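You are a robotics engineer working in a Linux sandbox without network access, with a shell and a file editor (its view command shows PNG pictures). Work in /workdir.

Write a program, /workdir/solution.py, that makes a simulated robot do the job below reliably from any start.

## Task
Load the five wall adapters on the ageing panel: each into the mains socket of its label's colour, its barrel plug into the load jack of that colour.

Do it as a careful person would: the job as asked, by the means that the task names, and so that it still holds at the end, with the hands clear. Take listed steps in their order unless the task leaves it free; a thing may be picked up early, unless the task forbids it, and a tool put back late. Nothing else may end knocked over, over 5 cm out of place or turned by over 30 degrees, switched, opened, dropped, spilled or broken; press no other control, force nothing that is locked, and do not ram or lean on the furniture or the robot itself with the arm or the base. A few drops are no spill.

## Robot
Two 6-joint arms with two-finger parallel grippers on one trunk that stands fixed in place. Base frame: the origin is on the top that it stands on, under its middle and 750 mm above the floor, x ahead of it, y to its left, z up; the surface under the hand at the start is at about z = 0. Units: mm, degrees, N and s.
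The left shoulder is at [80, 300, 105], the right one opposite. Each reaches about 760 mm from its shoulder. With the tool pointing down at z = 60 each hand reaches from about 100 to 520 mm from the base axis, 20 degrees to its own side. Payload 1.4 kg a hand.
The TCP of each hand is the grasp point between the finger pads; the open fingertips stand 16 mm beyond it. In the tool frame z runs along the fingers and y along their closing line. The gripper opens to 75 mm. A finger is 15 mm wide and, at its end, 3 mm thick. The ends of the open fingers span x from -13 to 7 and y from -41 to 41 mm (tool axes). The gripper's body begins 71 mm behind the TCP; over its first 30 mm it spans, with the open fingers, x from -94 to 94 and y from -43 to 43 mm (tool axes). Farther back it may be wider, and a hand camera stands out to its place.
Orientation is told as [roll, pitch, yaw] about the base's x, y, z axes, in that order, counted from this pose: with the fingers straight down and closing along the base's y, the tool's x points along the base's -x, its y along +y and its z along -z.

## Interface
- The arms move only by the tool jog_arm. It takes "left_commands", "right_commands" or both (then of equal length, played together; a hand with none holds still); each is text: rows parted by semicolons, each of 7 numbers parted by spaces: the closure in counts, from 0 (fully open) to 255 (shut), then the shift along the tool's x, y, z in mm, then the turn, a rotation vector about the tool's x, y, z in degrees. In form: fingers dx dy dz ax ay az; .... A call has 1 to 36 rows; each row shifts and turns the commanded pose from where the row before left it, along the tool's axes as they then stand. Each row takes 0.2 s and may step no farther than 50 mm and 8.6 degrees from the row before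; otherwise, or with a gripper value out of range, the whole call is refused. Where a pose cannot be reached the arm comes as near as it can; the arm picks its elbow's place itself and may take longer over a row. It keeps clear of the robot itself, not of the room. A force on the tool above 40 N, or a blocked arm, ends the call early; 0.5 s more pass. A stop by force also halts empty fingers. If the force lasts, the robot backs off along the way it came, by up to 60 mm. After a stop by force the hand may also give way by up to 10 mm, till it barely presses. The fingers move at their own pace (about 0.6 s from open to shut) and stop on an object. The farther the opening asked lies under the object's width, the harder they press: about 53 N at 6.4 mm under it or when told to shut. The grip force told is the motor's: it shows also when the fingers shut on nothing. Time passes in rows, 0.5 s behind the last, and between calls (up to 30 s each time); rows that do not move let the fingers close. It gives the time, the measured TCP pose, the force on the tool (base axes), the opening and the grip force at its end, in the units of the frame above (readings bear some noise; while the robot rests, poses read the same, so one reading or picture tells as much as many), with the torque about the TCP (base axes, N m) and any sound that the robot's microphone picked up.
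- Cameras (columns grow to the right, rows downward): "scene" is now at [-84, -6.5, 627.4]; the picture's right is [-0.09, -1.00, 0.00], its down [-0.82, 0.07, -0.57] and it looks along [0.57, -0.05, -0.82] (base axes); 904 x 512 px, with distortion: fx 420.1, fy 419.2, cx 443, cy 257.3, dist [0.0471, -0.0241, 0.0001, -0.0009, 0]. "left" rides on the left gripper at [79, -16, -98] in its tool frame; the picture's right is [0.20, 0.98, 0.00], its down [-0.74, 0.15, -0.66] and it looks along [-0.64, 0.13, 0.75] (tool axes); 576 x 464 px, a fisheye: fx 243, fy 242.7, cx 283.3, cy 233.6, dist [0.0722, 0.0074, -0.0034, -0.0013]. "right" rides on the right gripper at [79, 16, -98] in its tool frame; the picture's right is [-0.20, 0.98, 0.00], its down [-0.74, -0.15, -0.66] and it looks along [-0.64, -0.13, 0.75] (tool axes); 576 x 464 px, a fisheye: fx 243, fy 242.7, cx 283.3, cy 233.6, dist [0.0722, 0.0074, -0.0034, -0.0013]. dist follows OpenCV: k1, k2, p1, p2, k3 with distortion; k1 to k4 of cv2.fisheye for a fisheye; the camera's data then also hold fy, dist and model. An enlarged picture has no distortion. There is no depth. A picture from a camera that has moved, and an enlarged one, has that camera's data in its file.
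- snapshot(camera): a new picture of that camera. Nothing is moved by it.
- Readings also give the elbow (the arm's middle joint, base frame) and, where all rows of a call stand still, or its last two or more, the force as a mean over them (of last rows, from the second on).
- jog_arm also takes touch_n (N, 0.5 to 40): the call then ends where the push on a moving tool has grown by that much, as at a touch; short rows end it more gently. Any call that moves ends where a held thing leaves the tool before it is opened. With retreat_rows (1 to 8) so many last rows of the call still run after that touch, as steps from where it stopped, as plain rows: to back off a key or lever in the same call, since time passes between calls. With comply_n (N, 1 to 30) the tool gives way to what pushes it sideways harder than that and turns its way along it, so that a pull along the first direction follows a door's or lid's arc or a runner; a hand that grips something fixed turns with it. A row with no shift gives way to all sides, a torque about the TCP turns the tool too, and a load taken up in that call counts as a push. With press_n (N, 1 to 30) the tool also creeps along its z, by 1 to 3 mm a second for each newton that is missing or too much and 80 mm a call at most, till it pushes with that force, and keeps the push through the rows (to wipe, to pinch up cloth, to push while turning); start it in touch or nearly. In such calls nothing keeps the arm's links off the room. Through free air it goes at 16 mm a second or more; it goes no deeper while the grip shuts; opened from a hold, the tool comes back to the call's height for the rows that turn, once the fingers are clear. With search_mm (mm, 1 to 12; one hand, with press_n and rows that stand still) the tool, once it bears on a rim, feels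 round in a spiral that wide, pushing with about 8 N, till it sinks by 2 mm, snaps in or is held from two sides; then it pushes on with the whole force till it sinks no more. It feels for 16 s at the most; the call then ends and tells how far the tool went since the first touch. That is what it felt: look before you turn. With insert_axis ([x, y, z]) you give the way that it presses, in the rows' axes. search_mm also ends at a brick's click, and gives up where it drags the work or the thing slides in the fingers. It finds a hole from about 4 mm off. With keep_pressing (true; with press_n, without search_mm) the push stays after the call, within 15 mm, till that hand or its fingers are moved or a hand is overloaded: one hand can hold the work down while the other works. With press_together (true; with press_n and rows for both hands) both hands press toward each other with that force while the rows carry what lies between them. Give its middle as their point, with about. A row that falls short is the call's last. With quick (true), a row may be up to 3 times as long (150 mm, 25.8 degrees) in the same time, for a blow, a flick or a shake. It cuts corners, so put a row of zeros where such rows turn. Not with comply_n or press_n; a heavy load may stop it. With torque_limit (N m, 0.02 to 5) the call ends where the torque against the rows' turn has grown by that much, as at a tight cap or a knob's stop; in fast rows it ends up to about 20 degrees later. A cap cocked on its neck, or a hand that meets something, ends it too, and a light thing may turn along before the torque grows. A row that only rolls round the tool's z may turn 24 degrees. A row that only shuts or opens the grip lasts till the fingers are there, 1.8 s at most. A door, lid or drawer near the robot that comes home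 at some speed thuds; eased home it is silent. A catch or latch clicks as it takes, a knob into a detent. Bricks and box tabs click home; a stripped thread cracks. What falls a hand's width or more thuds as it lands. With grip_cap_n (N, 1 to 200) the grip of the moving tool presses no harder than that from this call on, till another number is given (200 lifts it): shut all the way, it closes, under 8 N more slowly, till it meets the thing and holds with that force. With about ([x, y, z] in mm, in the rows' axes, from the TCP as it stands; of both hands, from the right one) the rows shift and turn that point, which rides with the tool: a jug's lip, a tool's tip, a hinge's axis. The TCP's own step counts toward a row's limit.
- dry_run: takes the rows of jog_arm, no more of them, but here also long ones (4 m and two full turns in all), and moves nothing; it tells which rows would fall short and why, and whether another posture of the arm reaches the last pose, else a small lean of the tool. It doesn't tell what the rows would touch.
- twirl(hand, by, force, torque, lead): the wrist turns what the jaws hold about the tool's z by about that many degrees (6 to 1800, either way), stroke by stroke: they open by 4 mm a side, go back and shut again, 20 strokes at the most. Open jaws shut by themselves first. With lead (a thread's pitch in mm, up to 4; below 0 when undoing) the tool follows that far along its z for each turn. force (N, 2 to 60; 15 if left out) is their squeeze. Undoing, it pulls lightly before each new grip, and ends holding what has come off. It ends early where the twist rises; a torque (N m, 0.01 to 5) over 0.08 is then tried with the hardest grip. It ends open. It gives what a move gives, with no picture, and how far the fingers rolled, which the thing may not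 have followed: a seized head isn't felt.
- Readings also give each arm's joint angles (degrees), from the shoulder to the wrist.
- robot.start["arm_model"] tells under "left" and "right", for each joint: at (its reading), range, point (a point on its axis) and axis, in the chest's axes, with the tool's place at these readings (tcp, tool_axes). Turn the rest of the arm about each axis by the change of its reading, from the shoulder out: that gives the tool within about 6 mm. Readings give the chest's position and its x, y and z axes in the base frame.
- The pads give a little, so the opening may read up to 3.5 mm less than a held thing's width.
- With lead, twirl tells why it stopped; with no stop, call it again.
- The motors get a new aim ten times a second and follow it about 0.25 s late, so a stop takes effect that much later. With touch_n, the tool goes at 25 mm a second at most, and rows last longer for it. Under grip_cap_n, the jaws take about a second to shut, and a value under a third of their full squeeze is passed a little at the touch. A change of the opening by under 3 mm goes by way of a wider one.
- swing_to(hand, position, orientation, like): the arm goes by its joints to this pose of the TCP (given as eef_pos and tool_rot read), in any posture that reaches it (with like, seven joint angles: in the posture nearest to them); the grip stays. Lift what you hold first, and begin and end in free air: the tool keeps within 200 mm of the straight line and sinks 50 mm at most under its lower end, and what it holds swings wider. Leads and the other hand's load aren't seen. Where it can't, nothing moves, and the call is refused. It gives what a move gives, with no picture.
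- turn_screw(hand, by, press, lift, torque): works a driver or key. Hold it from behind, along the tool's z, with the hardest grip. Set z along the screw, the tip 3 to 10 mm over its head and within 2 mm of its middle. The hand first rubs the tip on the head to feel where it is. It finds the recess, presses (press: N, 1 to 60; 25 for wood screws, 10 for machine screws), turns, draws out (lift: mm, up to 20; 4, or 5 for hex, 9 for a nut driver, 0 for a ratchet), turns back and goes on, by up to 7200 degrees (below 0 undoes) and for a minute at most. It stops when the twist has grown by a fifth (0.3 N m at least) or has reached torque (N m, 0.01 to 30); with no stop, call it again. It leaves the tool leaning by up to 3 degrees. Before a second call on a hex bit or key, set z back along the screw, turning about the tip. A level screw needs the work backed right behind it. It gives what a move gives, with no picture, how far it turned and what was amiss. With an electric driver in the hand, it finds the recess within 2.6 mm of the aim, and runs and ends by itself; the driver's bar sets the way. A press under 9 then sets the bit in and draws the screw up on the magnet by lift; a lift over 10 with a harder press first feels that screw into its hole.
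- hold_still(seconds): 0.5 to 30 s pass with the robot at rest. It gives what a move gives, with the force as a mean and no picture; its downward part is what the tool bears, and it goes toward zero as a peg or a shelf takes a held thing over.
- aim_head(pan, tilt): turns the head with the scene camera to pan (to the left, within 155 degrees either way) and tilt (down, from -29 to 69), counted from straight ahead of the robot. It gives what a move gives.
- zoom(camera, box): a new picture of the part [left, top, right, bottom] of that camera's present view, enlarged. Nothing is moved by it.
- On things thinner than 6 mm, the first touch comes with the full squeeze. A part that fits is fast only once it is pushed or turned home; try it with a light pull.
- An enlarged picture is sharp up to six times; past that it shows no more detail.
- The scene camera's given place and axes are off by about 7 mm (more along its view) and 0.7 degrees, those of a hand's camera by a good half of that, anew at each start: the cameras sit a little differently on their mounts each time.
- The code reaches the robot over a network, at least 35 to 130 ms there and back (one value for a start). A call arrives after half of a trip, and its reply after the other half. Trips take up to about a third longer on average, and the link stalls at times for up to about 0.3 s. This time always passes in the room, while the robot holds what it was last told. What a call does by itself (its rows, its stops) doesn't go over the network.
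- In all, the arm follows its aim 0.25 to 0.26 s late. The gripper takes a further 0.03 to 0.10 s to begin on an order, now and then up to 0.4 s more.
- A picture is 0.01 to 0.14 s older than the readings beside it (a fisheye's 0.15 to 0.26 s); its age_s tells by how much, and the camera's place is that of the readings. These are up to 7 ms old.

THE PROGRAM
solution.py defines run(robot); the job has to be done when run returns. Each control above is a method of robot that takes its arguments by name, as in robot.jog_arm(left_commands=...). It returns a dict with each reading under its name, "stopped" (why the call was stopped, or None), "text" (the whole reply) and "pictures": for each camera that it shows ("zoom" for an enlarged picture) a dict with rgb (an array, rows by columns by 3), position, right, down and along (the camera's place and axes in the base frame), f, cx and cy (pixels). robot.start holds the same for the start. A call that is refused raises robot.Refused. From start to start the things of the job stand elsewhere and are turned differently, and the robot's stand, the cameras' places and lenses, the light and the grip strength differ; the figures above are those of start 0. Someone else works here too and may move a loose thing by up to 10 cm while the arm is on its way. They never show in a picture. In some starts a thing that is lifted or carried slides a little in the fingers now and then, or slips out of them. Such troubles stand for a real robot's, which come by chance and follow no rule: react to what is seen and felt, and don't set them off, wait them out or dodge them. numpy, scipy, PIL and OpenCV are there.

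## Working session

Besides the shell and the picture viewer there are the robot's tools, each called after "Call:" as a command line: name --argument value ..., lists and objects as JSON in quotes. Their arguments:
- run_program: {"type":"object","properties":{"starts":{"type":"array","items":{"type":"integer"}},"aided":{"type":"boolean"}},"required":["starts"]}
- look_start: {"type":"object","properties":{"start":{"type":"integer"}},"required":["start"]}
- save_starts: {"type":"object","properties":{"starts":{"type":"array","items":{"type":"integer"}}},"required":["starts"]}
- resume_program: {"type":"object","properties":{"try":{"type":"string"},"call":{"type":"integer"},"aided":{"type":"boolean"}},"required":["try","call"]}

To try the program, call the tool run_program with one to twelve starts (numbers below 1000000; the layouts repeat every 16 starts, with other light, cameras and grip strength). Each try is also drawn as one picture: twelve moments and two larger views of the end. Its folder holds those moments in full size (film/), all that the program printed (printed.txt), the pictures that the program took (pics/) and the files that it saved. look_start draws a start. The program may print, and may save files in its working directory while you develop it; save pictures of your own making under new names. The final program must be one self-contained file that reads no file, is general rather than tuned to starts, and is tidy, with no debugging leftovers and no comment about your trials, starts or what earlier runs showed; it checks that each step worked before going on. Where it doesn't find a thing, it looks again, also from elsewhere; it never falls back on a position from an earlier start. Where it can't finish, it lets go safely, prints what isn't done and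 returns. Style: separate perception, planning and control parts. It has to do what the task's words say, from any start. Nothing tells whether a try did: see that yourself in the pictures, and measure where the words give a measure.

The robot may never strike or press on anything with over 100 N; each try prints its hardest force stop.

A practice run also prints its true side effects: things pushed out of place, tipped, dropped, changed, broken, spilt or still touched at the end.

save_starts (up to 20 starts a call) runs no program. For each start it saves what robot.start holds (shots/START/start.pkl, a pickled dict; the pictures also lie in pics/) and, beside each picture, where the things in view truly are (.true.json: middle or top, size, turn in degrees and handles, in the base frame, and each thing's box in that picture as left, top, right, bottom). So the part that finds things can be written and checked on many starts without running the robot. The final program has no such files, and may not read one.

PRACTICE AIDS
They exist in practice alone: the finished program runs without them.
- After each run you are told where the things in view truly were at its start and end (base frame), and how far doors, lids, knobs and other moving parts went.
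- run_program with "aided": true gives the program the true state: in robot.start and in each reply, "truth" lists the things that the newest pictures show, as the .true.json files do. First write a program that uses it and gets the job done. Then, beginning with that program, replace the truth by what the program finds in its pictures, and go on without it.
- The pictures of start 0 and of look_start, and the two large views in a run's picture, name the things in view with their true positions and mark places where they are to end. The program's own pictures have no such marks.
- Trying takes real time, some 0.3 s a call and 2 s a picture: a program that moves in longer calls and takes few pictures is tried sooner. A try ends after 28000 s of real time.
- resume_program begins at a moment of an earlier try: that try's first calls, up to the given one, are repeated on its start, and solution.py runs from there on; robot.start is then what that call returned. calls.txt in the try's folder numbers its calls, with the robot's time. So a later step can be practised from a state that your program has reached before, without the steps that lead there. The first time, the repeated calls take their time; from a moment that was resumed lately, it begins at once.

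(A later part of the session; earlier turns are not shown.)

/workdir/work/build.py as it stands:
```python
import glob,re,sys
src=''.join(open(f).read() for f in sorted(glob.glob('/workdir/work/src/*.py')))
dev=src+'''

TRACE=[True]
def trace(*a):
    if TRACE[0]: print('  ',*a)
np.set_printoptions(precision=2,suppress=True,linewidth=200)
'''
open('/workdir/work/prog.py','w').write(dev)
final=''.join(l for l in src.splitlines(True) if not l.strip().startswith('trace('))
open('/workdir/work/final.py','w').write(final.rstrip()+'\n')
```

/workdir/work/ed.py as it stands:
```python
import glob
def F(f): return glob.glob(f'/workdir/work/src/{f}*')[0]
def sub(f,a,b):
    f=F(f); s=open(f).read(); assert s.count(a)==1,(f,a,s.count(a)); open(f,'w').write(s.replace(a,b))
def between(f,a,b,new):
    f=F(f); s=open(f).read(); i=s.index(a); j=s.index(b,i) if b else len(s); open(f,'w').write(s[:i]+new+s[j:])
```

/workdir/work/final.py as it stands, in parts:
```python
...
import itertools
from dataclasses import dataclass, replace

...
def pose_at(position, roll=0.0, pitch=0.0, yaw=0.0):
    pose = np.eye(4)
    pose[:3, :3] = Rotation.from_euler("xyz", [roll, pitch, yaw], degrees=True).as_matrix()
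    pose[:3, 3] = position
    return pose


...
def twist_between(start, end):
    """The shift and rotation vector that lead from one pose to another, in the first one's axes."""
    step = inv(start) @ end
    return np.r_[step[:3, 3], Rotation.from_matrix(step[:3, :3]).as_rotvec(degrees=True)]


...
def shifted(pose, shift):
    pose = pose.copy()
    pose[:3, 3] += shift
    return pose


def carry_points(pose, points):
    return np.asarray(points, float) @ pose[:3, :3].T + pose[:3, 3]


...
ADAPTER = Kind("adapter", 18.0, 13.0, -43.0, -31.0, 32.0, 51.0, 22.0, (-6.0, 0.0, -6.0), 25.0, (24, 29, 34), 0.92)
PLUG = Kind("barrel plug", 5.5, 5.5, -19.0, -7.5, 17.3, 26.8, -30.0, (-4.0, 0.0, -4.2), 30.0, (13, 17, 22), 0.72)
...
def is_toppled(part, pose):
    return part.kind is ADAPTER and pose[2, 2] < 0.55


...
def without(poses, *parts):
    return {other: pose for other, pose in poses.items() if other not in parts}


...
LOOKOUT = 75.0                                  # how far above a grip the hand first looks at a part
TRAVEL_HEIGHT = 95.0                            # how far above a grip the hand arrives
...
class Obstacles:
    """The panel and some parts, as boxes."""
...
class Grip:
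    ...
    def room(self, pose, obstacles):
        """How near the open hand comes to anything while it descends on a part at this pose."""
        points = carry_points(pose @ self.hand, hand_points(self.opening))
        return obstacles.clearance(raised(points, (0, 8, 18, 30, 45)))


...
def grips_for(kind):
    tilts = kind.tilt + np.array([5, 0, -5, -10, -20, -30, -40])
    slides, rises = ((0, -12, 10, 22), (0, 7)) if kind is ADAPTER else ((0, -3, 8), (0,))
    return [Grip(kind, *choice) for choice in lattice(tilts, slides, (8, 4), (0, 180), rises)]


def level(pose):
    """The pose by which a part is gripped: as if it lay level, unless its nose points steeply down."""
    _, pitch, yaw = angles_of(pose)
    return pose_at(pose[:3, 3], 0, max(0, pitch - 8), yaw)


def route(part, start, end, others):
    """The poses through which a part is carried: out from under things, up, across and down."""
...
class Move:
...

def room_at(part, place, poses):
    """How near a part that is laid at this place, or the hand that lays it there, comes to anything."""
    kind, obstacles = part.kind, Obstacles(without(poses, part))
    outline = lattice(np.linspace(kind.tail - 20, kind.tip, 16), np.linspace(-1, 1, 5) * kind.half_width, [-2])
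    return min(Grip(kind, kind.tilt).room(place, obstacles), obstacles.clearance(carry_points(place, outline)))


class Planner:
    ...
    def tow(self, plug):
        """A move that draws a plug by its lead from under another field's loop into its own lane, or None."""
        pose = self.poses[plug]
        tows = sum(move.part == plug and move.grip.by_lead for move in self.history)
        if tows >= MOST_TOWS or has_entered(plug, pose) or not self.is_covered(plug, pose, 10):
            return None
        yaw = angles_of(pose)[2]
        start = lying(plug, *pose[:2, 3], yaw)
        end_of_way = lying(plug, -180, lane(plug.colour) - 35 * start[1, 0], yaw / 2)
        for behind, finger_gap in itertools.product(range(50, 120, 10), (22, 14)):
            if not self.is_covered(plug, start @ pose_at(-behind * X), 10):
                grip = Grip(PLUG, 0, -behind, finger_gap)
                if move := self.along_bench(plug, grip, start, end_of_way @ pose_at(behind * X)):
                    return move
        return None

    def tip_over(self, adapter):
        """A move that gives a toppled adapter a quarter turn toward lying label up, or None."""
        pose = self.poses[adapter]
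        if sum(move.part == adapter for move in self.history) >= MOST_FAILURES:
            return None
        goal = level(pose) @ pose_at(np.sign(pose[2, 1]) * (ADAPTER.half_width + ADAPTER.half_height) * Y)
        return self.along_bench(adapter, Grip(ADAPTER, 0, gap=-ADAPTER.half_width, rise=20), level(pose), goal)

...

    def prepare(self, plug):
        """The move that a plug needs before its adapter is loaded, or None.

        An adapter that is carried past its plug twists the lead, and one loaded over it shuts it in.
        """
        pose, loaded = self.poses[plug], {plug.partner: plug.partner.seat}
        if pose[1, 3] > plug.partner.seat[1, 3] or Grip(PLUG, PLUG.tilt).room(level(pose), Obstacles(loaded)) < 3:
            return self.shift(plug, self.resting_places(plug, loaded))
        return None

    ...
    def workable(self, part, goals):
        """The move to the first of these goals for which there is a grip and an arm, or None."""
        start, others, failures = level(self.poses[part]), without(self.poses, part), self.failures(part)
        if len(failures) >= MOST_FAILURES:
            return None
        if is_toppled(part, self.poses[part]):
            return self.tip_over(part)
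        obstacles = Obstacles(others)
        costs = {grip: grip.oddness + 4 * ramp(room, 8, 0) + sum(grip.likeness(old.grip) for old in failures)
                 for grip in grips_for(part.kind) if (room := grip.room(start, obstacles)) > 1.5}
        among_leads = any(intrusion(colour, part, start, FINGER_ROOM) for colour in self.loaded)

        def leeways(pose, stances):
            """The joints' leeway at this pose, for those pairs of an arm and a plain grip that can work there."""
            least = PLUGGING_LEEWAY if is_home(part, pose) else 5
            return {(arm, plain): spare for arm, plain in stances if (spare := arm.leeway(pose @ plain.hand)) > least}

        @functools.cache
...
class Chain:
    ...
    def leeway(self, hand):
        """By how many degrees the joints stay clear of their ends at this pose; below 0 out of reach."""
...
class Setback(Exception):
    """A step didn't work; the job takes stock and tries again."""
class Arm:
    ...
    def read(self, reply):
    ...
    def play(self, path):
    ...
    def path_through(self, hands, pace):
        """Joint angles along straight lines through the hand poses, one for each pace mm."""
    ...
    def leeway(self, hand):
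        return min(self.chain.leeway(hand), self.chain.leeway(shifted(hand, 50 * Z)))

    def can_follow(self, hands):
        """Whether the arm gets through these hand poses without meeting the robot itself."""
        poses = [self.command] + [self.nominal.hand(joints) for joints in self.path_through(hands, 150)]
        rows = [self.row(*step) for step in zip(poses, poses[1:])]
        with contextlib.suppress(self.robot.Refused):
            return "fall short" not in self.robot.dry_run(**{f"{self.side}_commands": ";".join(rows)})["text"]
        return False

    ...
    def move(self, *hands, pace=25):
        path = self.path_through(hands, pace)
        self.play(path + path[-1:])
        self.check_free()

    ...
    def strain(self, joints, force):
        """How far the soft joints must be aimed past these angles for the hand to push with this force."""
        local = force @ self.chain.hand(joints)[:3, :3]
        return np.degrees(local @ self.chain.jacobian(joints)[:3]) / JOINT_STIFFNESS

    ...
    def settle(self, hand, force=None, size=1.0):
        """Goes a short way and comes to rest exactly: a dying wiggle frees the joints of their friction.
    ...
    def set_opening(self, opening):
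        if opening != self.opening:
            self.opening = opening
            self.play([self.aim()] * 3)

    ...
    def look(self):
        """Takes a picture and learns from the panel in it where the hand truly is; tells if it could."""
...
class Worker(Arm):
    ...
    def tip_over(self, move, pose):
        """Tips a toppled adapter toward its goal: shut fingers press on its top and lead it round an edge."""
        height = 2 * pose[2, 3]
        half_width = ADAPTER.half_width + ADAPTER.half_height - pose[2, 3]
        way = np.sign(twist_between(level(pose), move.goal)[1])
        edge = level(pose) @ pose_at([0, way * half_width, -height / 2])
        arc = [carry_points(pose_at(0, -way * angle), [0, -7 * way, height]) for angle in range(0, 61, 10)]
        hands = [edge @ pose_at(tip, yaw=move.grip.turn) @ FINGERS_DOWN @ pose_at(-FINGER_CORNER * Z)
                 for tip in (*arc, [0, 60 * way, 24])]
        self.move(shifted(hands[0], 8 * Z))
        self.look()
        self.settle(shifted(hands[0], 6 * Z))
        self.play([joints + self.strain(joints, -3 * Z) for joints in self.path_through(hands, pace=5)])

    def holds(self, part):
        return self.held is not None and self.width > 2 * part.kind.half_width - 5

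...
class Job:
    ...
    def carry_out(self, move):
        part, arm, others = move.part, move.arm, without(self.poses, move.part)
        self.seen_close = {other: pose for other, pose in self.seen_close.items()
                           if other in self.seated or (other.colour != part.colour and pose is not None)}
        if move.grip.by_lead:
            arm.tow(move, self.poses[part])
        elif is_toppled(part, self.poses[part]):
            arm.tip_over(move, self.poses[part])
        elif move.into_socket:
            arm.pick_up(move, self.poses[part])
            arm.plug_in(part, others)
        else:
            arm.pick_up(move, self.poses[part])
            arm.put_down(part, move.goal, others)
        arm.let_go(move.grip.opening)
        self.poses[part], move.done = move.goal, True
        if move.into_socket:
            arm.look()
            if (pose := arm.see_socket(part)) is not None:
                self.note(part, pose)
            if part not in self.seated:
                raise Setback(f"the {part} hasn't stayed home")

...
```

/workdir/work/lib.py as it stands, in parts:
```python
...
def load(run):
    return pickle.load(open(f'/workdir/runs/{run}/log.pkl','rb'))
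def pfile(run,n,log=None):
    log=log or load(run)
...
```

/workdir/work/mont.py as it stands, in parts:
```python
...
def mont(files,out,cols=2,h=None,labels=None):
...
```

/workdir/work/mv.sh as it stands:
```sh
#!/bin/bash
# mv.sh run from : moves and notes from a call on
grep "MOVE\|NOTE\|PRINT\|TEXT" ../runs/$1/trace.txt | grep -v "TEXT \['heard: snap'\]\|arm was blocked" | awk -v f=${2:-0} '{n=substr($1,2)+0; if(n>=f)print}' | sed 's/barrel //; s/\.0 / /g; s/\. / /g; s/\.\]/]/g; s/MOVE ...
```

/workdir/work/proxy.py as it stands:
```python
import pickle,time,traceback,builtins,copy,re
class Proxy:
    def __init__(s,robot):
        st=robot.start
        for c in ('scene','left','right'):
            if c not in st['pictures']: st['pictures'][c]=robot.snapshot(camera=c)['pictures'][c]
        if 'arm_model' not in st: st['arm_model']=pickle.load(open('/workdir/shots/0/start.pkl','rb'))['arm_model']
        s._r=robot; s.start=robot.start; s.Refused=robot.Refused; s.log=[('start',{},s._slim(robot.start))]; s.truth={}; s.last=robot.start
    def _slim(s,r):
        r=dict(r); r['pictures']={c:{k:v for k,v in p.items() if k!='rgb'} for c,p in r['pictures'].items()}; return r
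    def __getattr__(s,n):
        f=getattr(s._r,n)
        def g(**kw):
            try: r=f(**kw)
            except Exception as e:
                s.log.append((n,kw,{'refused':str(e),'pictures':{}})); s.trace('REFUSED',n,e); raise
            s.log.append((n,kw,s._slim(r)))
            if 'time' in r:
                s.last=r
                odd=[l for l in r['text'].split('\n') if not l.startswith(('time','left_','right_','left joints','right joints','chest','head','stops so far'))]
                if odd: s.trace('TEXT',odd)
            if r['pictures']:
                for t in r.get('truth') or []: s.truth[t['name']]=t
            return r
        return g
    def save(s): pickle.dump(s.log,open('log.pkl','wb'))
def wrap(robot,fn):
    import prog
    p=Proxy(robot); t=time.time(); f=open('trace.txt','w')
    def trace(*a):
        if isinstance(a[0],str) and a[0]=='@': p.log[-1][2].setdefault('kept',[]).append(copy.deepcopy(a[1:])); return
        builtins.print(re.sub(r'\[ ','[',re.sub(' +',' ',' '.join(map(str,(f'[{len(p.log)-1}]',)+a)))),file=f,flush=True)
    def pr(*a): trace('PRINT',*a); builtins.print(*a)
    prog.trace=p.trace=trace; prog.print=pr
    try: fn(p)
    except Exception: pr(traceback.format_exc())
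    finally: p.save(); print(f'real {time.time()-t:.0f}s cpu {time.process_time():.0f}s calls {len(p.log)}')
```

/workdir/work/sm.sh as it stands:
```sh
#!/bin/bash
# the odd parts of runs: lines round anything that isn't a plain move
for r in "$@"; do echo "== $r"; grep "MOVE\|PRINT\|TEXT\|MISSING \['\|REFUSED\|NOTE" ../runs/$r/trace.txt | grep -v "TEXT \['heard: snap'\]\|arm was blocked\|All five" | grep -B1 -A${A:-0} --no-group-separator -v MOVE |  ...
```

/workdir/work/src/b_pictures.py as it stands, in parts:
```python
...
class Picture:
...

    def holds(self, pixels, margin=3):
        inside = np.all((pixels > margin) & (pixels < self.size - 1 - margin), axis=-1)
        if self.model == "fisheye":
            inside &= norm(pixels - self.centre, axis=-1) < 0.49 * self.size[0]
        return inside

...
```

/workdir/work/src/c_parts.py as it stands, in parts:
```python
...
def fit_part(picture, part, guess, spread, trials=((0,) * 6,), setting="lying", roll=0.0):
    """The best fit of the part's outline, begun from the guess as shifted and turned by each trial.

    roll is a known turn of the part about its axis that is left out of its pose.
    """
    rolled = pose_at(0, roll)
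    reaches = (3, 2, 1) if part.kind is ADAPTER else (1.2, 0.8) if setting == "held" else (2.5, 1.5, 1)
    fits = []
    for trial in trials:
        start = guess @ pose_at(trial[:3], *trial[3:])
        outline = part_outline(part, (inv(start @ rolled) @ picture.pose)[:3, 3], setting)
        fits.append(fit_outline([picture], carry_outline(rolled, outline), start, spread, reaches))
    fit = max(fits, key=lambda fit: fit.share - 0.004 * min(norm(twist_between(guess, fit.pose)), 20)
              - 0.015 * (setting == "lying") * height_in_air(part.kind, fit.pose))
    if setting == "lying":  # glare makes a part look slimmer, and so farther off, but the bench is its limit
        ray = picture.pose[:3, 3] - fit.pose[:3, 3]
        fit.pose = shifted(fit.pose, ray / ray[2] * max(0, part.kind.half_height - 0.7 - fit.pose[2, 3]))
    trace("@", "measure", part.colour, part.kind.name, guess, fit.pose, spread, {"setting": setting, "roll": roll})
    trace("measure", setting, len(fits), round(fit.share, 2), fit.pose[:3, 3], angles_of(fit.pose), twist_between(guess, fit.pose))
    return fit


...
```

Call:
run_program --starts '[17,19,20,70]' --aided true

```text
start 17: the program ran to its end; ended at 95 s after 73 calls; force stops 0; side effects: none; picture: runs/032_start17/film.png
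truly, at the start (base frame, mm): red-label adapter lead middle [214.0, 111.0, 4.0]; red-label wall adapter middle [300.0, 163.0, 13.0], turned -78.0 degrees; red-ring barrel plug middle [321.0, 108.0, 6.0], turned -78.0 degrees; yellow-label adapter lead middle [211.0, 307.0, 4.0]; yellow-label wall adapter middle [307.0, 275.0, 13.0], turned -128.0 degrees; yellow-ring barrel plug middle [279.0, 223.0, 6.0], turned -128.0 degrees; green-label adapter lead middle [227.0, -128.0, 4.0]; green-label wall adapter middle [324.0, -106.0, 13.0], turned -97.0 degrees; green-ring barrel plug middle [328.0, -164.0, 6.0], turned -97.0 degrees; blue-label adapter lead middle [264.0, -337.0, 4.0]; blue-label wall adapter middle [329.0, -261.0, 13.0], turned -61.0 degrees; blue-ring barrel plug middle [367.0, -307.0, 6.0], turned -61.0 degrees; white-label adapter lead middle [233.0, -8.0, 4.0]; white-label wall adapter middle [323.0, 35.0, 13.0], turned -84.0 degrees; white-ring barrel plug middle [339.0, -21.0, 6.0], turned -84.0 degrees; green terminal block middle [339.0, 493.0, 19.0], turned 0.0 degrees
truly, at the end (base frame, mm): red-label adapter lead middle [214.0, 111.0, 4.0]; red-label wall adapter middle [300.0, 163.0, 13.0], turned -78.0 degrees; red-ring barrel plug middle [321.0, 108.0, 6.0], turned -78.0 degrees; yellow-label adapter lead middle [212.0, 307.0, 4.0]; yellow-label wall adapter middle [307.0, 276.0, 13.0], turned -128.0 degrees; yellow-ring barrel plug middle [279.0, 223.0, 6.0], turned -128.0 degrees; green-label adapter lead middle [227.0, -128.0, 4.0]; green-label wall adapter middle [324.0, -106.0, 13.0], turned -97.0 degrees; green-ring barrel plug middle [328.0, -164.0, 6.0], turned -97.0 degrees; blue-label adapter lead middle [264.0, -337.0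, 4.0]; blue-label wall adapter middle [329.0, -261.0, 13.0], turned -61.0 degrees; blue-ring barrel plug middle [367.0, -307.0, 6.0], turned -61.0 degrees; white-label adapter lead middle [233.0, -8.0, 4.0]; white-label wall adapter middle [323.0, 35.0, 13.0], turned -85.0 degrees; white-ring barrel plug middle [339.0, -21.0, 6.0], turned -84.0 degrees; green terminal block middle [339.0, 493.0, 19.0], turned 0.0 degrees
Not plugged in: red adapter, yellow adapter, green adapter, blue adapter, white adapter, red barrel plug, yellow barrel plug, green barrel plug, blue barrel plug, white barrel plug.
real 138s cpu 14s calls 74

start 19: the program ran to its end; ended at 93 s after 75 calls; force stops 0; side effects: none; picture: runs/032_start19/film.png
truly, at the start (base frame, mm): red-label adapter lead middle [265.0, 177.0, 4.0]; red-label wall adapter middle [350.0, 230.0, 13.0], turned -78.0 degrees; red-ring barrel plug middle [373.0, 175.0, 6.0], turned -78.0 degrees; yellow-label adapter lead middle [256.0, 315.0, 4.0]; yellow-label wall adapter middle [350.0, 349.0, 13.0], turned -90.0 degrees; yellow-ring barrel plug middle [361.0, 291.0, 6.0], turned -90.0 degrees; green-label adapter lead middle [197.0, -79.0, 4.0]; green-label wall adapter middle [289.0, -41.0, 13.0], turned -87.0 degrees; green-ring barrel plug middle [302.0, -99.0, 6.0], turned -87.0 degrees; blue-label adapter lead middle [235.0, -252.0, 4.0]; blue-label wall adapter middle [321.0, -202.0, 13.0], turned -79.0 degrees; blue-ring barrel plug middle [342.0, -257.0, 6.0], turned -79.0 degrees; white-label adapter lead middle [232.0, 13.0, 3.0]; white-label wall adapter middle [304.0, 74.0, 13.0], turned -61.0 degrees; white-ring barrel plug middle [341.0, 28.0, 6.0], turned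 -61.0 degrees; burn-in chart middle [619.0, 237.0, 94.0], turned -86.0 degrees
truly, at the end (base frame, mm): red-label adapter lead middle [265.0, 177.0, 4.0]; red-label wall adapter middle [350.0, 230.0, 13.0], turned -78.0 degrees; red-ring barrel plug middle [373.0, 175.0, 6.0], turned -78.0 degrees; yellow-label adapter lead middle [256.0, 315.0, 4.0]; yellow-label wall adapter middle [350.0, 349.0, 13.0], turned -90.0 degrees; yellow-ring barrel plug middle [361.0, 291.0, 6.0], turned -90.0 degrees; green-label adapter lead middle [197.0, -79.0, 4.0]; green-label wall adapter middle [289.0, -41.0, 13.0], turned -87.0 degrees; green-ring barrel plug middle [302.0, -99.0, 6.0], turned -87.0 degrees; blue-label adapter lead middle [235.0, -253.0, 4.0]; blue-label wall adapter middle [321.0, -202.0, 13.0], turned -79.0 degrees; blue-ring barrel plug middle [342.0, -257.0, 6.0], turned -79.0 degrees; white-label adapter lead middle [232.0, 13.0, 3.0]; white-label wall adapter middle [304.0, 74.0, 13.0], turned -61.0 degrees; white-ring barrel plug middle [341.0, 28.0, 6.0], turned -61.0 degrees; green terminal block middle [339.0, 543.0, 19.0], turned 0.0 degrees
Not plugged in: red adapter, yellow adapter, green adapter, blue adapter, white adapter, red barrel plug, yellow barrel plug, green barrel plug, blue barrel plug, white barrel plug.
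real 136s cpu 14s calls 76

start 20: the program ran to its end; ended at 95 s after 77 calls; force stops 0; side effects: none; picture: runs/032_start20/film.png
truly, at the start (base frame, mm): red-label adapter lead middle [217.0, 23.0, 4.0]; red-label wall adapter middle [294.0, 87.0, 13.0], turned -70.0 degrees; red-ring barrel plug middle [324.0, 36.0, 6.0], turned -70.0 degrees; yellow-label adapter lead middle [214.0, 156.0, 4.0]; yellow-label wall adapter middle [302.0, 204.0, 13.0], turned -81.0 degrees; yellow-ring barrel plug middle [321.0, 148.0, 6.0], turned -81.0 degrees; green-label adapter lead middle [193.0, -199.0, 4.0]; green-label wall adapter middle [276.0, -144.0, 13.0], turned -76.0 degrees; green-ring barrel plug middle [300.0, -198.0, 6.0], turned -76.0 degrees; blue-label adapter lead middle [190.0, -327.0, 4.0]; blue-label wall adapter middle [287.0, -304.0, 13.0], turned -97.0 degrees; blue-ring barrel plug middle [291.0, -363.0, 6.0], turned -97.0 degrees; white-label adapter lead middle [213.0, -49.0, 4.0]; white-label wall adapter middle [309.0, -22.0, 13.0], turned -94.0 degrees; white-ring barrel plug middle [316.0, -80.0, 6.0], turned -94.0 degrees; green terminal block middle [339.0, 443.0, 19.0], turned 0.0 degrees
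truly, at the end (base frame, mm): red-label adapter lead middle [217.0, 23.0, 4.0]; red-label wall adapter middle [294.0, 87.0, 13.0], turned -70.0 degrees; red-ring barrel plug middle [324.0, 36.0, 6.0], turned -70.0 degrees; yellow-label adapter lead middle [214.0, 156.0, 4.0]; yellow-label wall adapter middle [302.0, 204.0, 13.0], turned -81.0 degrees; yellow-ring barrel plug middle [321.0, 148.0, 6.0], turned -81.0 degrees; green-label adapter lead middle [193.0, -200.0, 4.0]; green-label wall adapter middle [277.0, -144.0, 13.0], turned -77.0 degrees; green-ring barrel plug middle [300.0, -198.0, 6.0], turned -76.0 degrees; blue-label adapter lead middle [190.0, -327.0, 4.0]; blue-label wall adapter middle [287.0, -304.0, 13.0], turned -97.0 degrees; blue-ring barrel plug middle [291.0, -363.0, 6.0], turned -97.0 degrees; white-label adapter lead middle [213.0, -48.0, 4.0]; white-label wall adapter middle [309.0, -21.0, 13.0], turned -94.0 degrees; white-ring barrel plug middle [316.0, -80.0, 6.0], turned -94.0 degrees; green terminal block middle [339.0, 443.0, 19.0], turned 0.0 degrees
Not plugged in: red adapter, yellow adapter, green adapter, blue adapter, white adapter, red barrel plug, yellow barrel plug, green barrel plug, blue barrel plug, white barrel plug.
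real 141s cpu 14s calls 78

start 70: the program ran to its end; ended at 2075 s after 2065 calls; force stops 0; side effects: none; picture: runs/032_start70/film.png
truly, at the start (base frame, mm): red-label adapter lead middle [250.0, 37.0, 4.0]; red-label wall adapter middle [336.0, 88.0, 13.0], turned -79.0 degrees; red-ring barrel plug middle [357.0, 33.0, 6.0], turned -79.0 degrees; yellow-label adapter lead middle [276.0, 249.0, 4.0]; yellow-label wall adapter middle [364.0, 295.0, 13.0], turned -82.0 degrees; yellow-ring barrel plug middle [382.0, 239.0, 6.0], turned -82.0 degrees; green-label adapter lead middle [213.0, -197.0, 4.0]; green-label wall adapter middle [306.0, -159.0, 13.0], turned -88.0 degrees; green-ring barrel plug middle [318.0, -217.0, 6.0], turned -88.0 degrees; blue-label adapter lead middle [247.0, -262.0, 4.0]; blue-label wall adapter middle [345.0, -284.0, 13.0], turned -122.0 degrees; blue-ring barrel plug middle [323.0, -338.0, 6.0], turned -122.0 degrees; white-label adapter lead middle [212.0, -52.0, 4.0]; white-label wall adapter middle [312.0, -41.0, 13.0], turned -104.0 degrees; white-ring barrel plug middle [308.0, -100.0, 6.0], turned -104.0 degrees; green terminal block middle [339.0, 443.0, 19.0], turned 0.0 degrees
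truly, at the end (base frame, mm): red-label adapter lead middle [309.0, 169.0, 21.0]; red-label wall adapter middle [398.0, 200.0, 42.0], turned -90.0 degrees; red-ring barrel plug middle [412.0, 148.0, 42.0], turned -90.0 degrees; yellow-label adapter lead middle [329.0, 30.0, 20.0]; yellow-label wall adapter middle [398.0, 86.0, 42.0], turned -90.0 degrees; yellow-ring barrel plug middle [412.0, 34.0, 42.0], turned -90.0 degrees; green-label adapter lead middle [245.0, -108.0, 6.0]; green-label wall adapter middle [297.0, -18.0, 15.0], turned -88.0 degrees; green-ring barrel plug middle [309.0, -86.0, 6.0], turned -40.0 degrees; blue-label adapter lead middle [284.0, -201.0, 8.0]; blue-label wall adapter middle [331.0, -188.0, 15.0], turned -84.0 degrees; blue-ring barrel plug middle [266.0, -282.0, 6.0], turned -171.0 degrees; white-label adapter lead middle [283.0, -209.0, 16.0]; white-label wall adapter middle [397.0, -256.0, 42.0], turned -90.0 degrees; white-ring barrel plug middle [309.0, -119.0, 6.0], turned 11.0 degrees; green terminal block middle [339.0, 443.0, 19.0], turned 0.0 degrees
Setback: the fingers didn't shut cleanly on the blue barrel plug.
Setback: the fingers don't get round the blue barrel plug.
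Setback: the fingers don't get round the blue barrel plug.
Setback: the fingers don't get round the blue barrel plug.
Setback: the fingers don't get round the blue barrel plug.
Setback: the fingers don't get round the white barrel plug.
Setback: the fingers don't get round the white barrel plug.
Setback: the fingers don't get round the white barrel plug.
Setback: the fingers don't get round the white barrel plug.
Setback: the fingers don't get round the white barrel plug.
Setback: the white adapter doesn't go into its socket.
Setback: the yellow barrel plug doesn't go into its socket.
Setback: the yellow barrel plug doesn't go into its socket.
Setback: the green adapter has turned in the fingers.
Setback: the green adapter has turned in the fingers.
Setback: the green adapter has turned in the fingers.
Setback: the green adapter has turned in the fingers.
Setback: the blue adapter doesn't go into its socket.
Setback: the right hand is caught on something.
Setback: the fingers don't get round the blue adapter.
Setback: the blue adapter has turned in the fingers.
Not plugged in: green adapter, blue adapter, green barrel plug, blue barrel plug, white barrel plug.
real 4471s cpu 242s calls 2066
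```

```bash
cd /workdir/work; for r in 17 19 20; do echo == $r; N=46 ./mv.sh 032_start$r 0 | grep -v "search\|found None\|PRINT Not"; done; ./sm.sh 032_start70
```

```text
== 17
[34] z 13
[35] TOPPLING white -90 True
[35] white adapter left [-108 35] 8 -> [-104 4] 8 grip 0 0 -18 0 20 
[49] z 13
[50] TOPPLING yellow 90 True
[50] yellow adapter left [-122 278] -38 -> [-103 303] -38 grip 0 0 -18 0 20 
[61] z 13
[62] TOPPLING yellow 90 True
[62] yellow adapter left [-122 280] -38 -> [-103 304] -38 grip 0 0 -18 0 20 
== 19
[36] z 13
[37] TOPPLING green 90 True
[37] green adapter right [-142 -92] 2 -> [-144 -61] 2 grip 0 0 -18 0 20 
[51] z 13
[52] TOPPLING blue -90 True
[52] blue adapter right [-108 -253] 14 -> [-101 -283] 14 grip 0 0 -18 0 20 
[63] z 13
[64] TOPPLING blue -90 True
[64] blue adapter right [-108 -254] 14 -> [-100 -284] 14 grip 0 0 -18 0 20 
== 20
[35] z 13
[36] TOPPLING white 90 True
[36] white adapter right [-122 29] -2 -> [-121 60] -2 grip 0 0 -18 0 20 
[44] TEXT ['right hand out of reach, approached as far as the arm can: row 1 (row 1: joint 4 at its end (1 is 
[45] TEXT ['right hand out of reach, approached as far as the arm can: row 1 (row 1: joint 4 at its end (1 is 
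[53] z 13
[54] TOPPLING green -90 True
[54] green adapter right [-156 -97] 14 -> [-148 -127] 14 grip 0 0 -18 0 20 
[65] z 13
[66] TOPPLING green -90 True
[66] green adapter right [-156 -96] 14 -> [-148 -126] 14 grip 0 0 -18 0 20 
== 032_start70
[199] blue plug right [-106 -287] -30 -> [-135 -380] 0 grip 30 0 8 0 0 
[217]  fingers didn't shut cleanly on the blue plug.
[227] blue plug right [-95 -269] -18 -> [-135 -380] 0 grip 25 -3 4 0 0 
[247]  fingers don't get round the blue plug.
[256] blue plug right [-95 -269] -18 -> [-135 -380] 0 grip 30 0 4 0 0 
[260] not there
[260] search blue plug [-95.04 -268.98]
[306] found None
[314] blue plug right [-95 -269] -18 -> [-135 -380] 0 grip 30 -3 8 0 0 
[318] elsewhere [-94.62 -267.65 4.8 ] [-0.94 -0.54 -18.29]
[326] blue plug right [-95 -268] -18 -> [-135 -380] 0 grip 35 8 4 0 0 
[343]  fingers don't get round the blue plug.
[352] blue plug right [-95 -269] -18 -> [-135 -380] 0 grip 30 -3 8 0 0 
[356] elsewhere [-94.4 -267.82 4.8 ] [1.55 -1.31 -17.82]
[364] blue plug right [-94 -268] -18 -> [-135 -380] 0 grip 25 0 4 0 0 
[387]  fingers don't get round the blue plug.
[396] blue plug right [-95 -269] -18 -> [-135 -380] 0 grip 25 -3 8 0 0 
[400] elsewhere [-93.63 -268.35 4.8 ] [-2.01 0.14 -18.4 ]
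[408] blue plug right [-94 -268] -18 -> [-135 -380] 0 grip 20 -3 4 0 0 
[428]  fingers don't get round the blue plug.
[437] blue plug right [-95 -269] -18 -> [-135 -380] 0 grip 25 -3 8 0 0 
[441] elsewhere [-93.57 -267.3 4.98] [-1.43 0.13 -18.69]
```

```bash
cd /workdir/work; python3 - <<'E'
from ed import *
between('c_','    if setting == "lying":  # glare','    trace("@", "measure",','')
sub('g_','''        self.settle(shifted(hands[0], 6 * Z))
        self.play([joints + self.strain(joints, -3 * Z) for joints in self.path_through(hands, pace=5)])
''','''        self.settle(shifted(hands[0], 6 * Z))
        self.settle(hands[0], force=-5 * Z, size=0.5)
        trace("NOTE pressed", twist_between(hands[0], self.hand)[:3], self.look())
        self.play([joints + self.strain(joints, -5 * Z) for joints in self.path_through(hands, pace=5)])
''')
s=open('proxy.py').read()
s=s.replace("            try: r=f(**kw)\n","            if len(s.log)>MOST[0]: raise Enough()\n            try: r=f(**kw)\n").replace("class Proxy:","MOST=[1300]\nclass Enough(BaseException): pass\nclass Proxy:").replace("    except Exception: pr(","    except Enough: pr('cut off')\n    except Exception: pr(")
s=s.replace("def pr(*a): trace('PRINT',*a); builtins.print(*a)","def pr(*a): trace('PRINT',*a); str(a[0]).startswith('Setback') or builtins.print(str(a[0])[:90] if str(a[0]).startswith('Not') else a[0])")
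open('proxy.py','w').write(s)
E
python3 build.py
```

```text
(no output)
```

Call:
run_program --starts '[19]' --aided true

```text
start 19: the program ran to its end; ended at 101 s after 81 calls; force stops 0; side effects: none; picture: runs/033_start19/film.png
truly, at the start (base frame, mm): red-label adapter lead middle [265.0, 177.0, 4.0]; red-label wall adapter middle [350.0, 230.0, 13.0], turned -78.0 degrees; red-ring barrel plug middle [373.0, 175.0, 6.0], turned -78.0 degrees; yellow-label adapter lead middle [256.0, 315.0, 4.0]; yellow-label wall adapter middle [350.0, 349.0, 13.0], turned -90.0 degrees; yellow-ring barrel plug middle [361.0, 291.0, 6.0], turned -90.0 degrees; green-label adapter lead middle [197.0, -79.0, 4.0]; green-label wall adapter middle [289.0, -41.0, 13.0], turned -87.0 degrees; green-ring barrel plug middle [302.0, -99.0, 6.0], turned -87.0 degrees; blue-label adapter lead middle [235.0, -252.0, 4.0]; blue-label wall adapter middle [321.0, -202.0, 13.0], turned -79.0 degrees; blue-ring barrel plug middle [342.0, -257.0, 6.0], turned -79.0 degrees; white-label adapter lead middle [232.0, 13.0, 3.0]; white-label wall adapter middle [304.0, 74.0, 13.0], turned -61.0 degrees; white-ring barrel plug middle [341.0, 28.0, 6.0], turned -61.0 degrees; burn-in chart middle [619.0, 237.0, 94.0], turned -86.0 degrees
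truly, at the end (base frame, mm): red-label adapter lead middle [265.0, 177.0, 4.0]; red-label wall adapter middle [350.0, 230.0, 13.0], turned -78.0 degrees; red-ring barrel plug middle [373.0, 175.0, 6.0], turned -78.0 degrees; yellow-label adapter lead middle [256.0, 315.0, 4.0]; yellow-label wall adapter middle [350.0, 349.0, 13.0], turned -90.0 degrees; yellow-ring barrel plug middle [361.0, 291.0, 6.0], turned -90.0 degrees; green-label adapter lead middle [197.0, -79.0, 4.0]; green-label wall adapter middle [289.0, -41.0, 13.0], turned -87.0 degrees; green-ring barrel plug middle [302.0, -99.0, 6.0], turned -87.0 degrees; blue-label adapter lead middle [235.0, -253.0, 4.0]; blue-label wall adapter middle [321.0, -203.0, 13.0], turned -80.0 degrees; blue-ring barrel plug middle [342.0, -257.0, 6.0], turned -79.0 degrees; white-label adapter lead middle [232.0, 13.0, 3.0]; white-label wall adapter middle [304.0, 74.0, 13.0], turned -61.0 degrees; white-ring barrel plug middle [341.0, 28.0, 6.0], turned -61.0 degrees; green terminal block middle [339.0, 543.0, 19.0], turned 0.0 degrees
Not plugged in: red adapter, yellow adapter, green adapter, blue adapter, white adapter, r
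real 138s cpu 12s calls 82
```

```bash
cd /workdir/work; r=$(ls ../runs | tail -1); N=46 ./mv.sh $r 0 | grep -v "search\|found None\|PRINT Not"
```

```text
[36] z 13
[37] TOPPLING green 90 True
[37] green adapter right [-142 -92] 2 -> [-144 -61] 2 grip 0 0 -18 0 20 
[44] pressed [-2 -1 -0] True
[53] z 13
[54] TOPPLING blue -90 True
[54] blue adapter right [-108 -253] 14 -> [-100 -283] 14 grip 0 0 -18 0 20 
[61] pressed [-1 0 -0] True
[67] z 13
[68] TOPPLING blue -90 True
[68] blue adapter right [-108 -254] 10 -> [-103 -285] 10 grip 0 0 -18 0 20 
[75] pressed [-1 -0 -0] True
```

```bash
cd /workdir/work; python3 - <<'E'
from ed import *
sub('g_','range(0, 61, 10)','range(0, 81, 10)')
sub('g_','[0, -7 * way, height]','[0, -5 * way, height]')
sub('g_','[0, 60 * way, 24]','[0, 55 * way, 18]')
sub('g_','''        self.play([joints + self.strain(joints, -5 * Z) for joints in self.path_through(hands, pace=5)])
''','''        for k in range(0, 10, 2):  # DEBUG
            self.play([joints + self.strain(joints, -5 * Z) for joints in self.path_through(hands[k:k + 2], pace=5)])
            trace("NOTE at", twist_between(hands[k + 1], self.hand)[:3], self.look())
''')
E
python3 build.py
```

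```text
(no output)
```

Call:
run_program --starts '[19]' --aided true

```text
start 19: the program ran to its end; ended at 111 s after 108 calls; force stops 0; side effects: none; picture: runs/034_start19/film.png
truly, at the start (base frame, mm): red-label adapter lead middle [265.0, 177.0, 4.0]; red-label wall adapter middle [350.0, 230.0, 13.0], turned -78.0 degrees; red-ring barrel plug middle [373.0, 175.0, 6.0], turned -78.0 degrees; yellow-label adapter lead middle [256.0, 315.0, 4.0]; yellow-label wall adapter middle [350.0, 349.0, 13.0], turned -90.0 degrees; yellow-ring barrel plug middle [361.0, 291.0, 6.0], turned -90.0 degrees; green-label adapter lead middle [197.0, -79.0, 4.0]; green-label wall adapter middle [289.0, -41.0, 13.0], turned -87.0 degrees; green-ring barrel plug middle [302.0, -99.0, 6.0], turned -87.0 degrees; blue-label adapter lead middle [235.0, -252.0, 4.0]; blue-label wall adapter middle [321.0, -202.0, 13.0], turned -79.0 degrees; blue-ring barrel plug middle [342.0, -257.0, 6.0], turned -79.0 degrees; white-label adapter lead middle [232.0, 13.0, 3.0]; white-label wall adapter middle [304.0, 74.0, 13.0], turned -61.0 degrees; white-ring barrel plug middle [341.0, 28.0, 6.0], turned -61.0 degrees; burn-in chart middle [619.0, 237.0, 94.0], turned -86.0 degrees
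truly, at the end (base frame, mm): red-label adapter lead middle [265.0, 177.0, 4.0]; red-label wall adapter middle [350.0, 230.0, 13.0], turned -78.0 degrees; red-ring barrel plug middle [373.0, 175.0, 6.0], turned -78.0 degrees; yellow-label adapter lead middle [256.0, 315.0, 4.0]; yellow-label wall adapter middle [350.0, 349.0, 13.0], turned -90.0 degrees; yellow-ring barrel plug middle [361.0, 291.0, 6.0], turned -90.0 degrees; green-label adapter lead middle [197.0, -79.0, 4.0]; green-label wall adapter middle [289.0, -40.0, 13.0], turned -87.0 degrees; green-ring barrel plug middle [302.0, -99.0, 6.0], turned -87.0 degrees; blue-label adapter lead middle [235.0, -257.0, 4.0]; blue-label wall adapter middle [321.0, -203.0, 13.0], turned -79.0 degrees; blue-ring barrel plug middle [345.0, -278.0, 6.0], turned -84.0 degrees; white-label adapter lead middle [231.0, 15.0, 3.0]; white-label wall adapter middle [304.0, 74.0, 13.0], turned -61.0 degrees; white-ring barrel plug middle [341.0, 29.0, 6.0], turned -67.0 degrees; green terminal block middle [339.0, 543.0, 19.0], turned 0.0 degrees
Not plugged in: red adapter, yellow adapter, green adapter, blue adapter, white adapter, r
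real 174s cpu 12s calls 109
```

```bash
cd /workdir/work; r=$(ls ../runs | tail -1); N=66 ./mv.sh $r 0 | grep -v "search\|found None\|PRINT Not" | tr '\n' ' '
```

```text
[36] z 13 [37] TOPPLING green 90 True [37] green adapter right [-142 -92] 2 -> [-144 -61] 2 grip 0 0 -18 0 20  [44] pressed [-2 -0 -0] True [46] at [-0 -3 0] True [48] at [-0 -11 -1] True [50] at [-1 1 -1] True [52] at [-1 -2 5] True [54] at [-2 -6 10] True [62] z 13 [63] TOPPLING blue -90 True [63] blue adapter right [-108 -253] 14 -> [-101 -283] 14 grip 0 0 -18 0 20  [70] pressed [-2 0 -0] True [72] at [-3 2 -0] True [74] at [-3 5 -1] True [76] at [-1 -0 1] True [78] at [-1 0 2] True [80] at [0 6 7] True [85] z 13 [86] TOPPLING blue -90 True [86] blue adapter right [-108 -253] 14 -> [-100 -283] 14 grip 0 0 -18 0 20  [93] pressed [-3 0 -1] True [95] at [-3 2 -0] True [97] at [-3 3 -1] True [99] at [-3 -0 3 ] True [101] at [-2 1 3] True [103] at [0 2 8 ] True 
```

```bash
cd /workdir/work; python3 - <<'E'
from lib import *; import mont,os
run='034_start19'; log=load(run)
ims=[cv2.resize(cv2.imread(pfile(run,n,log))[120:300,190:390],None,fx=1.3,fy=1.3) for n in(44,46,48,50,74,76)]
os.remove('a.png'); mont.mont(ims,'a.png',6,None,list(map(str,(44,46,48,50,74,76))))
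E
```

```text
(no output)
```

View /workdir/work/a.png

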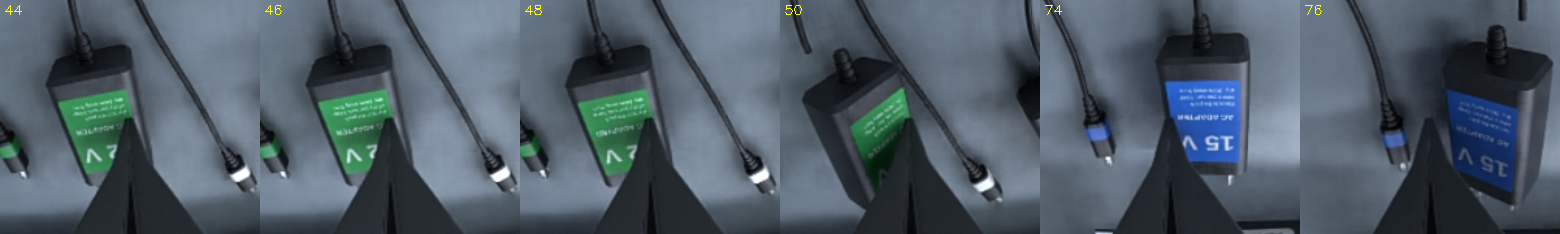

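```bash
cd /workdir/work; python3 - <<'E'
from ed import *
between('g_','    def tip_over(','    def holds(','''    def tip_over(self, move, pose, others):
        """Takes a toppled adapter by its top, stands it on an edge, and draws the lower finger from under it."""
        hand = level(pose) @ move.grip.hand
        self.move(shifted(hand, 18 * Z))
        self.look()
        self.settle(hand)
        self.set_opening(0)
        trace("NOTE shut", self.width)
        if self.width < 2 * ADAPTER.half_height - 5:
            raise Setback(f"the fingers didn't get hold of the toppled {move.part}")
        self.move(*(step @ move.grip.hand for step in route(move.part, level(pose), move.goal, others)), pace=14)
        self.set_opening(self.width + 6)
        away = shifted(self.hand, 35 * move.goal[:3, 2] * (X + Y))
        self.move(away, shifted(away, 50 * Z), shifted(level(move.goal) @ move.grip.hand, LOOKOUT * Z), pace=14)

''')
sub('h_','arm.tip_over(move, self.poses[part])','arm.tip_over(move, self.poses[part], others)')
sub('e_','''        if is_toppled(part, self.poses[part]):
            return self.tip_over(part)
        obstacles = Obstacles(others)
''','''        obstacles, grips = Obstacles(others), grips_for(part.kind)
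        if is_toppled(part, self.poses[part]):
            grips = [Grip(ADAPTER, 0, turn=turn, rise=start[2, 3] - 4) for turn in (0, 180)]
            goals = leaning(self.poses[part], goals)
''')
sub('e_','for grip in grips_for(part.kind) if (room','for grip in grips if (room')
sub('e_','def room_at(','''def leaning(toppled, places):
    """At those places that leave room for the wrist: poses from which a toppled adapter falls a quarter turn on."""
    way, half_height = np.sign(toppled[2, 1]), toppled[2, 3]
    half_width = ADAPTER.half_width + ADAPTER.half_height - half_height
    for place in places:
        edge = place @ pose_at([0, -way * half_height, 3 - ADAPTER.half_height], roll=-65 * way)
        wrist = carry_points(edge, 160 * Z)
        if -200 < wrist[0] < -120 and abs(wrist[1]) < 370:
            yield edge @ pose_at([0, -way * half_width, half_height])


def room_at(''')
between('e_','''                grip = Grip(PLUG, 0, -behind, finger_gap)''','    def prepare(self, plug):','''                goal = end_of_way @ pose_at(behind * X)
                way = [shifted(start, (TRAVEL_HEIGHT + 5) * Z), start, goal]
                grips = [Grip(PLUG, 0, -behind, finger_gap, turn) for turn in (0, 180)]
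                leeways = {(arm, grip): min(arm.leeway(start @ grip.hand), arm.leeway(goal @ grip.hand))
                           for arm in self.arms for grip in grips if grip.room(start, obstacles) > 4}
                for arm, grip in sorted(leeways, key=leeways.get, reverse=True):
                    if leeways[arm, grip] > 5 and arm.can_follow([step @ grip.hand for step in way]):
                        return Move(plug, arm, grip, goal, among_leads=False)
        return None

''')
sub('e_','''        pose = self.poses[plug]
        tows =''','''        pose, obstacles = self.poses[plug], Obstacles(without(self.poses, plug))
        tows =''')
sub('a_','from dataclasses import dataclass, replace','from dataclasses import dataclass')
E
python3 build.py
```

```text
(no output)
```

Call:
run_program --starts '[19,20]' --aided true

```text
start 19: the program ran to its end; ended at 141 s after 171 calls; force stops 0; side effects: none; picture: runs/035_start19/film.png
truly, at the start (base frame, mm): red-label adapter lead middle [265.0, 177.0, 4.0]; red-label wall adapter middle [350.0, 230.0, 13.0], turned -78.0 degrees; red-ring barrel plug middle [373.0, 175.0, 6.0], turned -78.0 degrees; yellow-label adapter lead middle [256.0, 315.0, 4.0]; yellow-label wall adapter middle [350.0, 349.0, 13.0], turned -90.0 degrees; yellow-ring barrel plug middle [361.0, 291.0, 6.0], turned -90.0 degrees; green-label adapter lead middle [197.0, -79.0, 4.0]; green-label wall adapter middle [289.0, -41.0, 13.0], turned -87.0 degrees; green-ring barrel plug middle [302.0, -99.0, 6.0], turned -87.0 degrees; blue-label adapter lead middle [235.0, -252.0, 4.0]; blue-label wall adapter middle [321.0, -202.0, 13.0], turned -79.0 degrees; blue-ring barrel plug middle [342.0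, -257.0, 6.0], turned -79.0 degrees; white-label adapter lead middle [232.0, 13.0, 3.0]; white-label wall adapter middle [304.0, 74.0, 13.0], turned -61.0 degrees; white-ring barrel plug middle [341.0, 28.0, 6.0], turned -61.0 degrees; burn-in chart middle [619.0, 237.0, 94.0], turned -86.0 degrees
truly, at the end (base frame, mm): red-label adapter lead middle [265.0, 177.0, 4.0]; red-label wall adapter middle [350.0, 230.0, 13.0], turned -78.0 degrees; red-ring barrel plug middle [373.0, 175.0, 6.0], turned -78.0 degrees; yellow-label adapter lead middle [256.0, 315.0, 4.0]; yellow-label wall adapter middle [350.0, 349.0, 13.0], turned -90.0 degrees; yellow-ring barrel plug middle [361.0, 291.0, 6.0], turned -90.0 degrees; green-label adapter lead middle [197.0, -79.0, 4.0]; green-label wall adapter middle [289.0, -41.0, 13.0], turned -87.0 degrees; green-ring barrel plug middle [302.0, -99.0, 6.0], turned -87.0 degrees; blue-label adapter lead middle [226.0, -218.0, 10.0]; blue-label wall adapter middle [301.0, -151.0, 13.0], turned 90.0 degrees; blue-ring barrel plug middle [342.0, -256.0, 6.0], turned -85.0 degrees; white-label adapter lead middle [232.0, 13.0, 3.0]; white-label wall adapter middle [304.0, 74.0, 13.0], turned -61.0 degrees; white-ring barrel plug middle [341.0, 28.0, 6.0], turned -61.0 degrees; green terminal block middle [339.0, 543.0, 19.0], turned 0.0 degrees
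Not plugged in: red adapter, yellow adapter, green adapter, blue adapter, white adapter, r
real 260s cpu 21s calls 172

start 20: the program ran to its end; ended at 249 s after 237 calls; force stops 0; side effects: none; picture: runs/035_start20/film.png
truly, at the start (base frame, mm): red-label adapter lead middle [217.0, 23.0, 4.0]; red-label wall adapter middle [294.0, 87.0, 13.0], turned -70.0 degrees; red-ring barrel plug middle [324.0, 36.0, 6.0], turned -70.0 degrees; yellow-label adapter lead middle [214.0, 156.0, 4.0]; yellow-label wall adapter middle [302.0, 204.0, 13.0], turned -81.0 degrees; yellow-ring barrel plug middle [321.0, 148.0, 6.0], turned -81.0 degrees; green-label adapter lead middle [193.0, -199.0, 4.0]; green-label wall adapter middle [276.0, -144.0, 13.0], turned -76.0 degrees; green-ring barrel plug middle [300.0, -198.0, 6.0], turned -76.0 degrees; blue-label adapter lead middle [190.0, -327.0, 4.0]; blue-label wall adapter middle [287.0, -304.0, 13.0], turned -97.0 degrees; blue-ring barrel plug middle [291.0, -363.0, 6.0], turned -97.0 degrees; white-label adapter lead middle [213.0, -49.0, 4.0]; white-label wall adapter middle [309.0, -22.0, 13.0], turned -94.0 degrees; white-ring barrel plug middle [316.0, -80.0, 6.0], turned -94.0 degrees; green terminal block middle [339.0, 443.0, 19.0], turned 0.0 degrees
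truly, at the end (base frame, mm): red-label adapter lead middle [218.0, 28.0, 3.0]; red-label wall adapter middle [294.0, 104.0, 13.0], turned -68.0 degrees; red-ring barrel plug middle [324.0, 36.0, 6.0], turned -70.0 degrees; yellow-label adapter lead middle [214.0, 156.0, 4.0]; yellow-label wall adapter middle [302.0, 204.0, 13.0], turned -81.0 degrees; yellow-ring barrel plug middle [321.0, 148.0, 6.0], turned -81.0 degrees; green-label adapter lead middle [176.0, -173.0, 9.0]; green-label wall adapter middle [238.0, -114.0, 13.0], turned 92.0 degrees; green-ring barrel plug middle [300.0, -197.0, 6.0], turned -82.0 degrees; blue-label adapter lead middle [190.0, -327.0, 4.0]; blue-label wall adapter middle [287.0, -304.0, 13.0], turned -97.0 degrees; blue-ring barrel plug middle [291.0, -363.0, 6.0], turned -97.0 degrees; white-label adapter lead middle [198.0, -59.0, 4.0]; white-label wall adapter middle [273.0, -11.0, 15.0], turned -85.0 degrees; white-ring barrel plug middle [316.0, -80.0, 6.0], turned -94.0 degrees; green terminal block middle [339.0, 443.0, 19.0], turned 0.0 degrees
Not plugged in: red adapter, yellow adapter, green adapter, blue adapter, white adapter, r
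real 418s cpu 31s calls 238
```

```bash
cd /workdir/work; for r in $(ls ../runs | tail -2); do echo == $r; N=66 ./mv.sh $r 0 | grep -v "search\|found None\|PRINT Not\|\] z "; done
```

```text
== 035_start19
[75] TOPPLING green 90 False
[91] TOPPLING blue -90 True
[91] blue adapter right [-108 -253] 14 -> [-130 -211] 0 grip 0 0 8 0 9 
[97] shut 34
[154] toppled [-131 -217] 4 52 38 354
[157] TOPPLING blue -90 True
[157] blue adapter right [-131 -218] 4 -> [-130 -193] 0 grip 0 0 8 0 14 
[163] shut 25
== 035_start20
[39] TOPPLING white 90 True
[39] white adapter left [-122 29] -2 -> [-130 11] 0 grip 0 0 8 0 9 
[45] shut 35
[109] toppled [-125 17 ] -2 53 34 282
[123] white adapter right [-126 17] -2 -> [-160 47] 0 grip 0 0 8 0 14 
[129] shut 25
[148] TOPPLING green -90 True
[148] green adapter right [-156 -105] 12 -> [-160 -71] 0 grip 0 0 8 0 9 
[154] shut 35
[211] toppled [-156 -80] 4 50 37 275
[223] TOPPLING green -90 True
[223] green adapter right [-157 -81] 4 -> [-190 -53] 0 grip 0 0 8 0 14 
[229] shut 25
```

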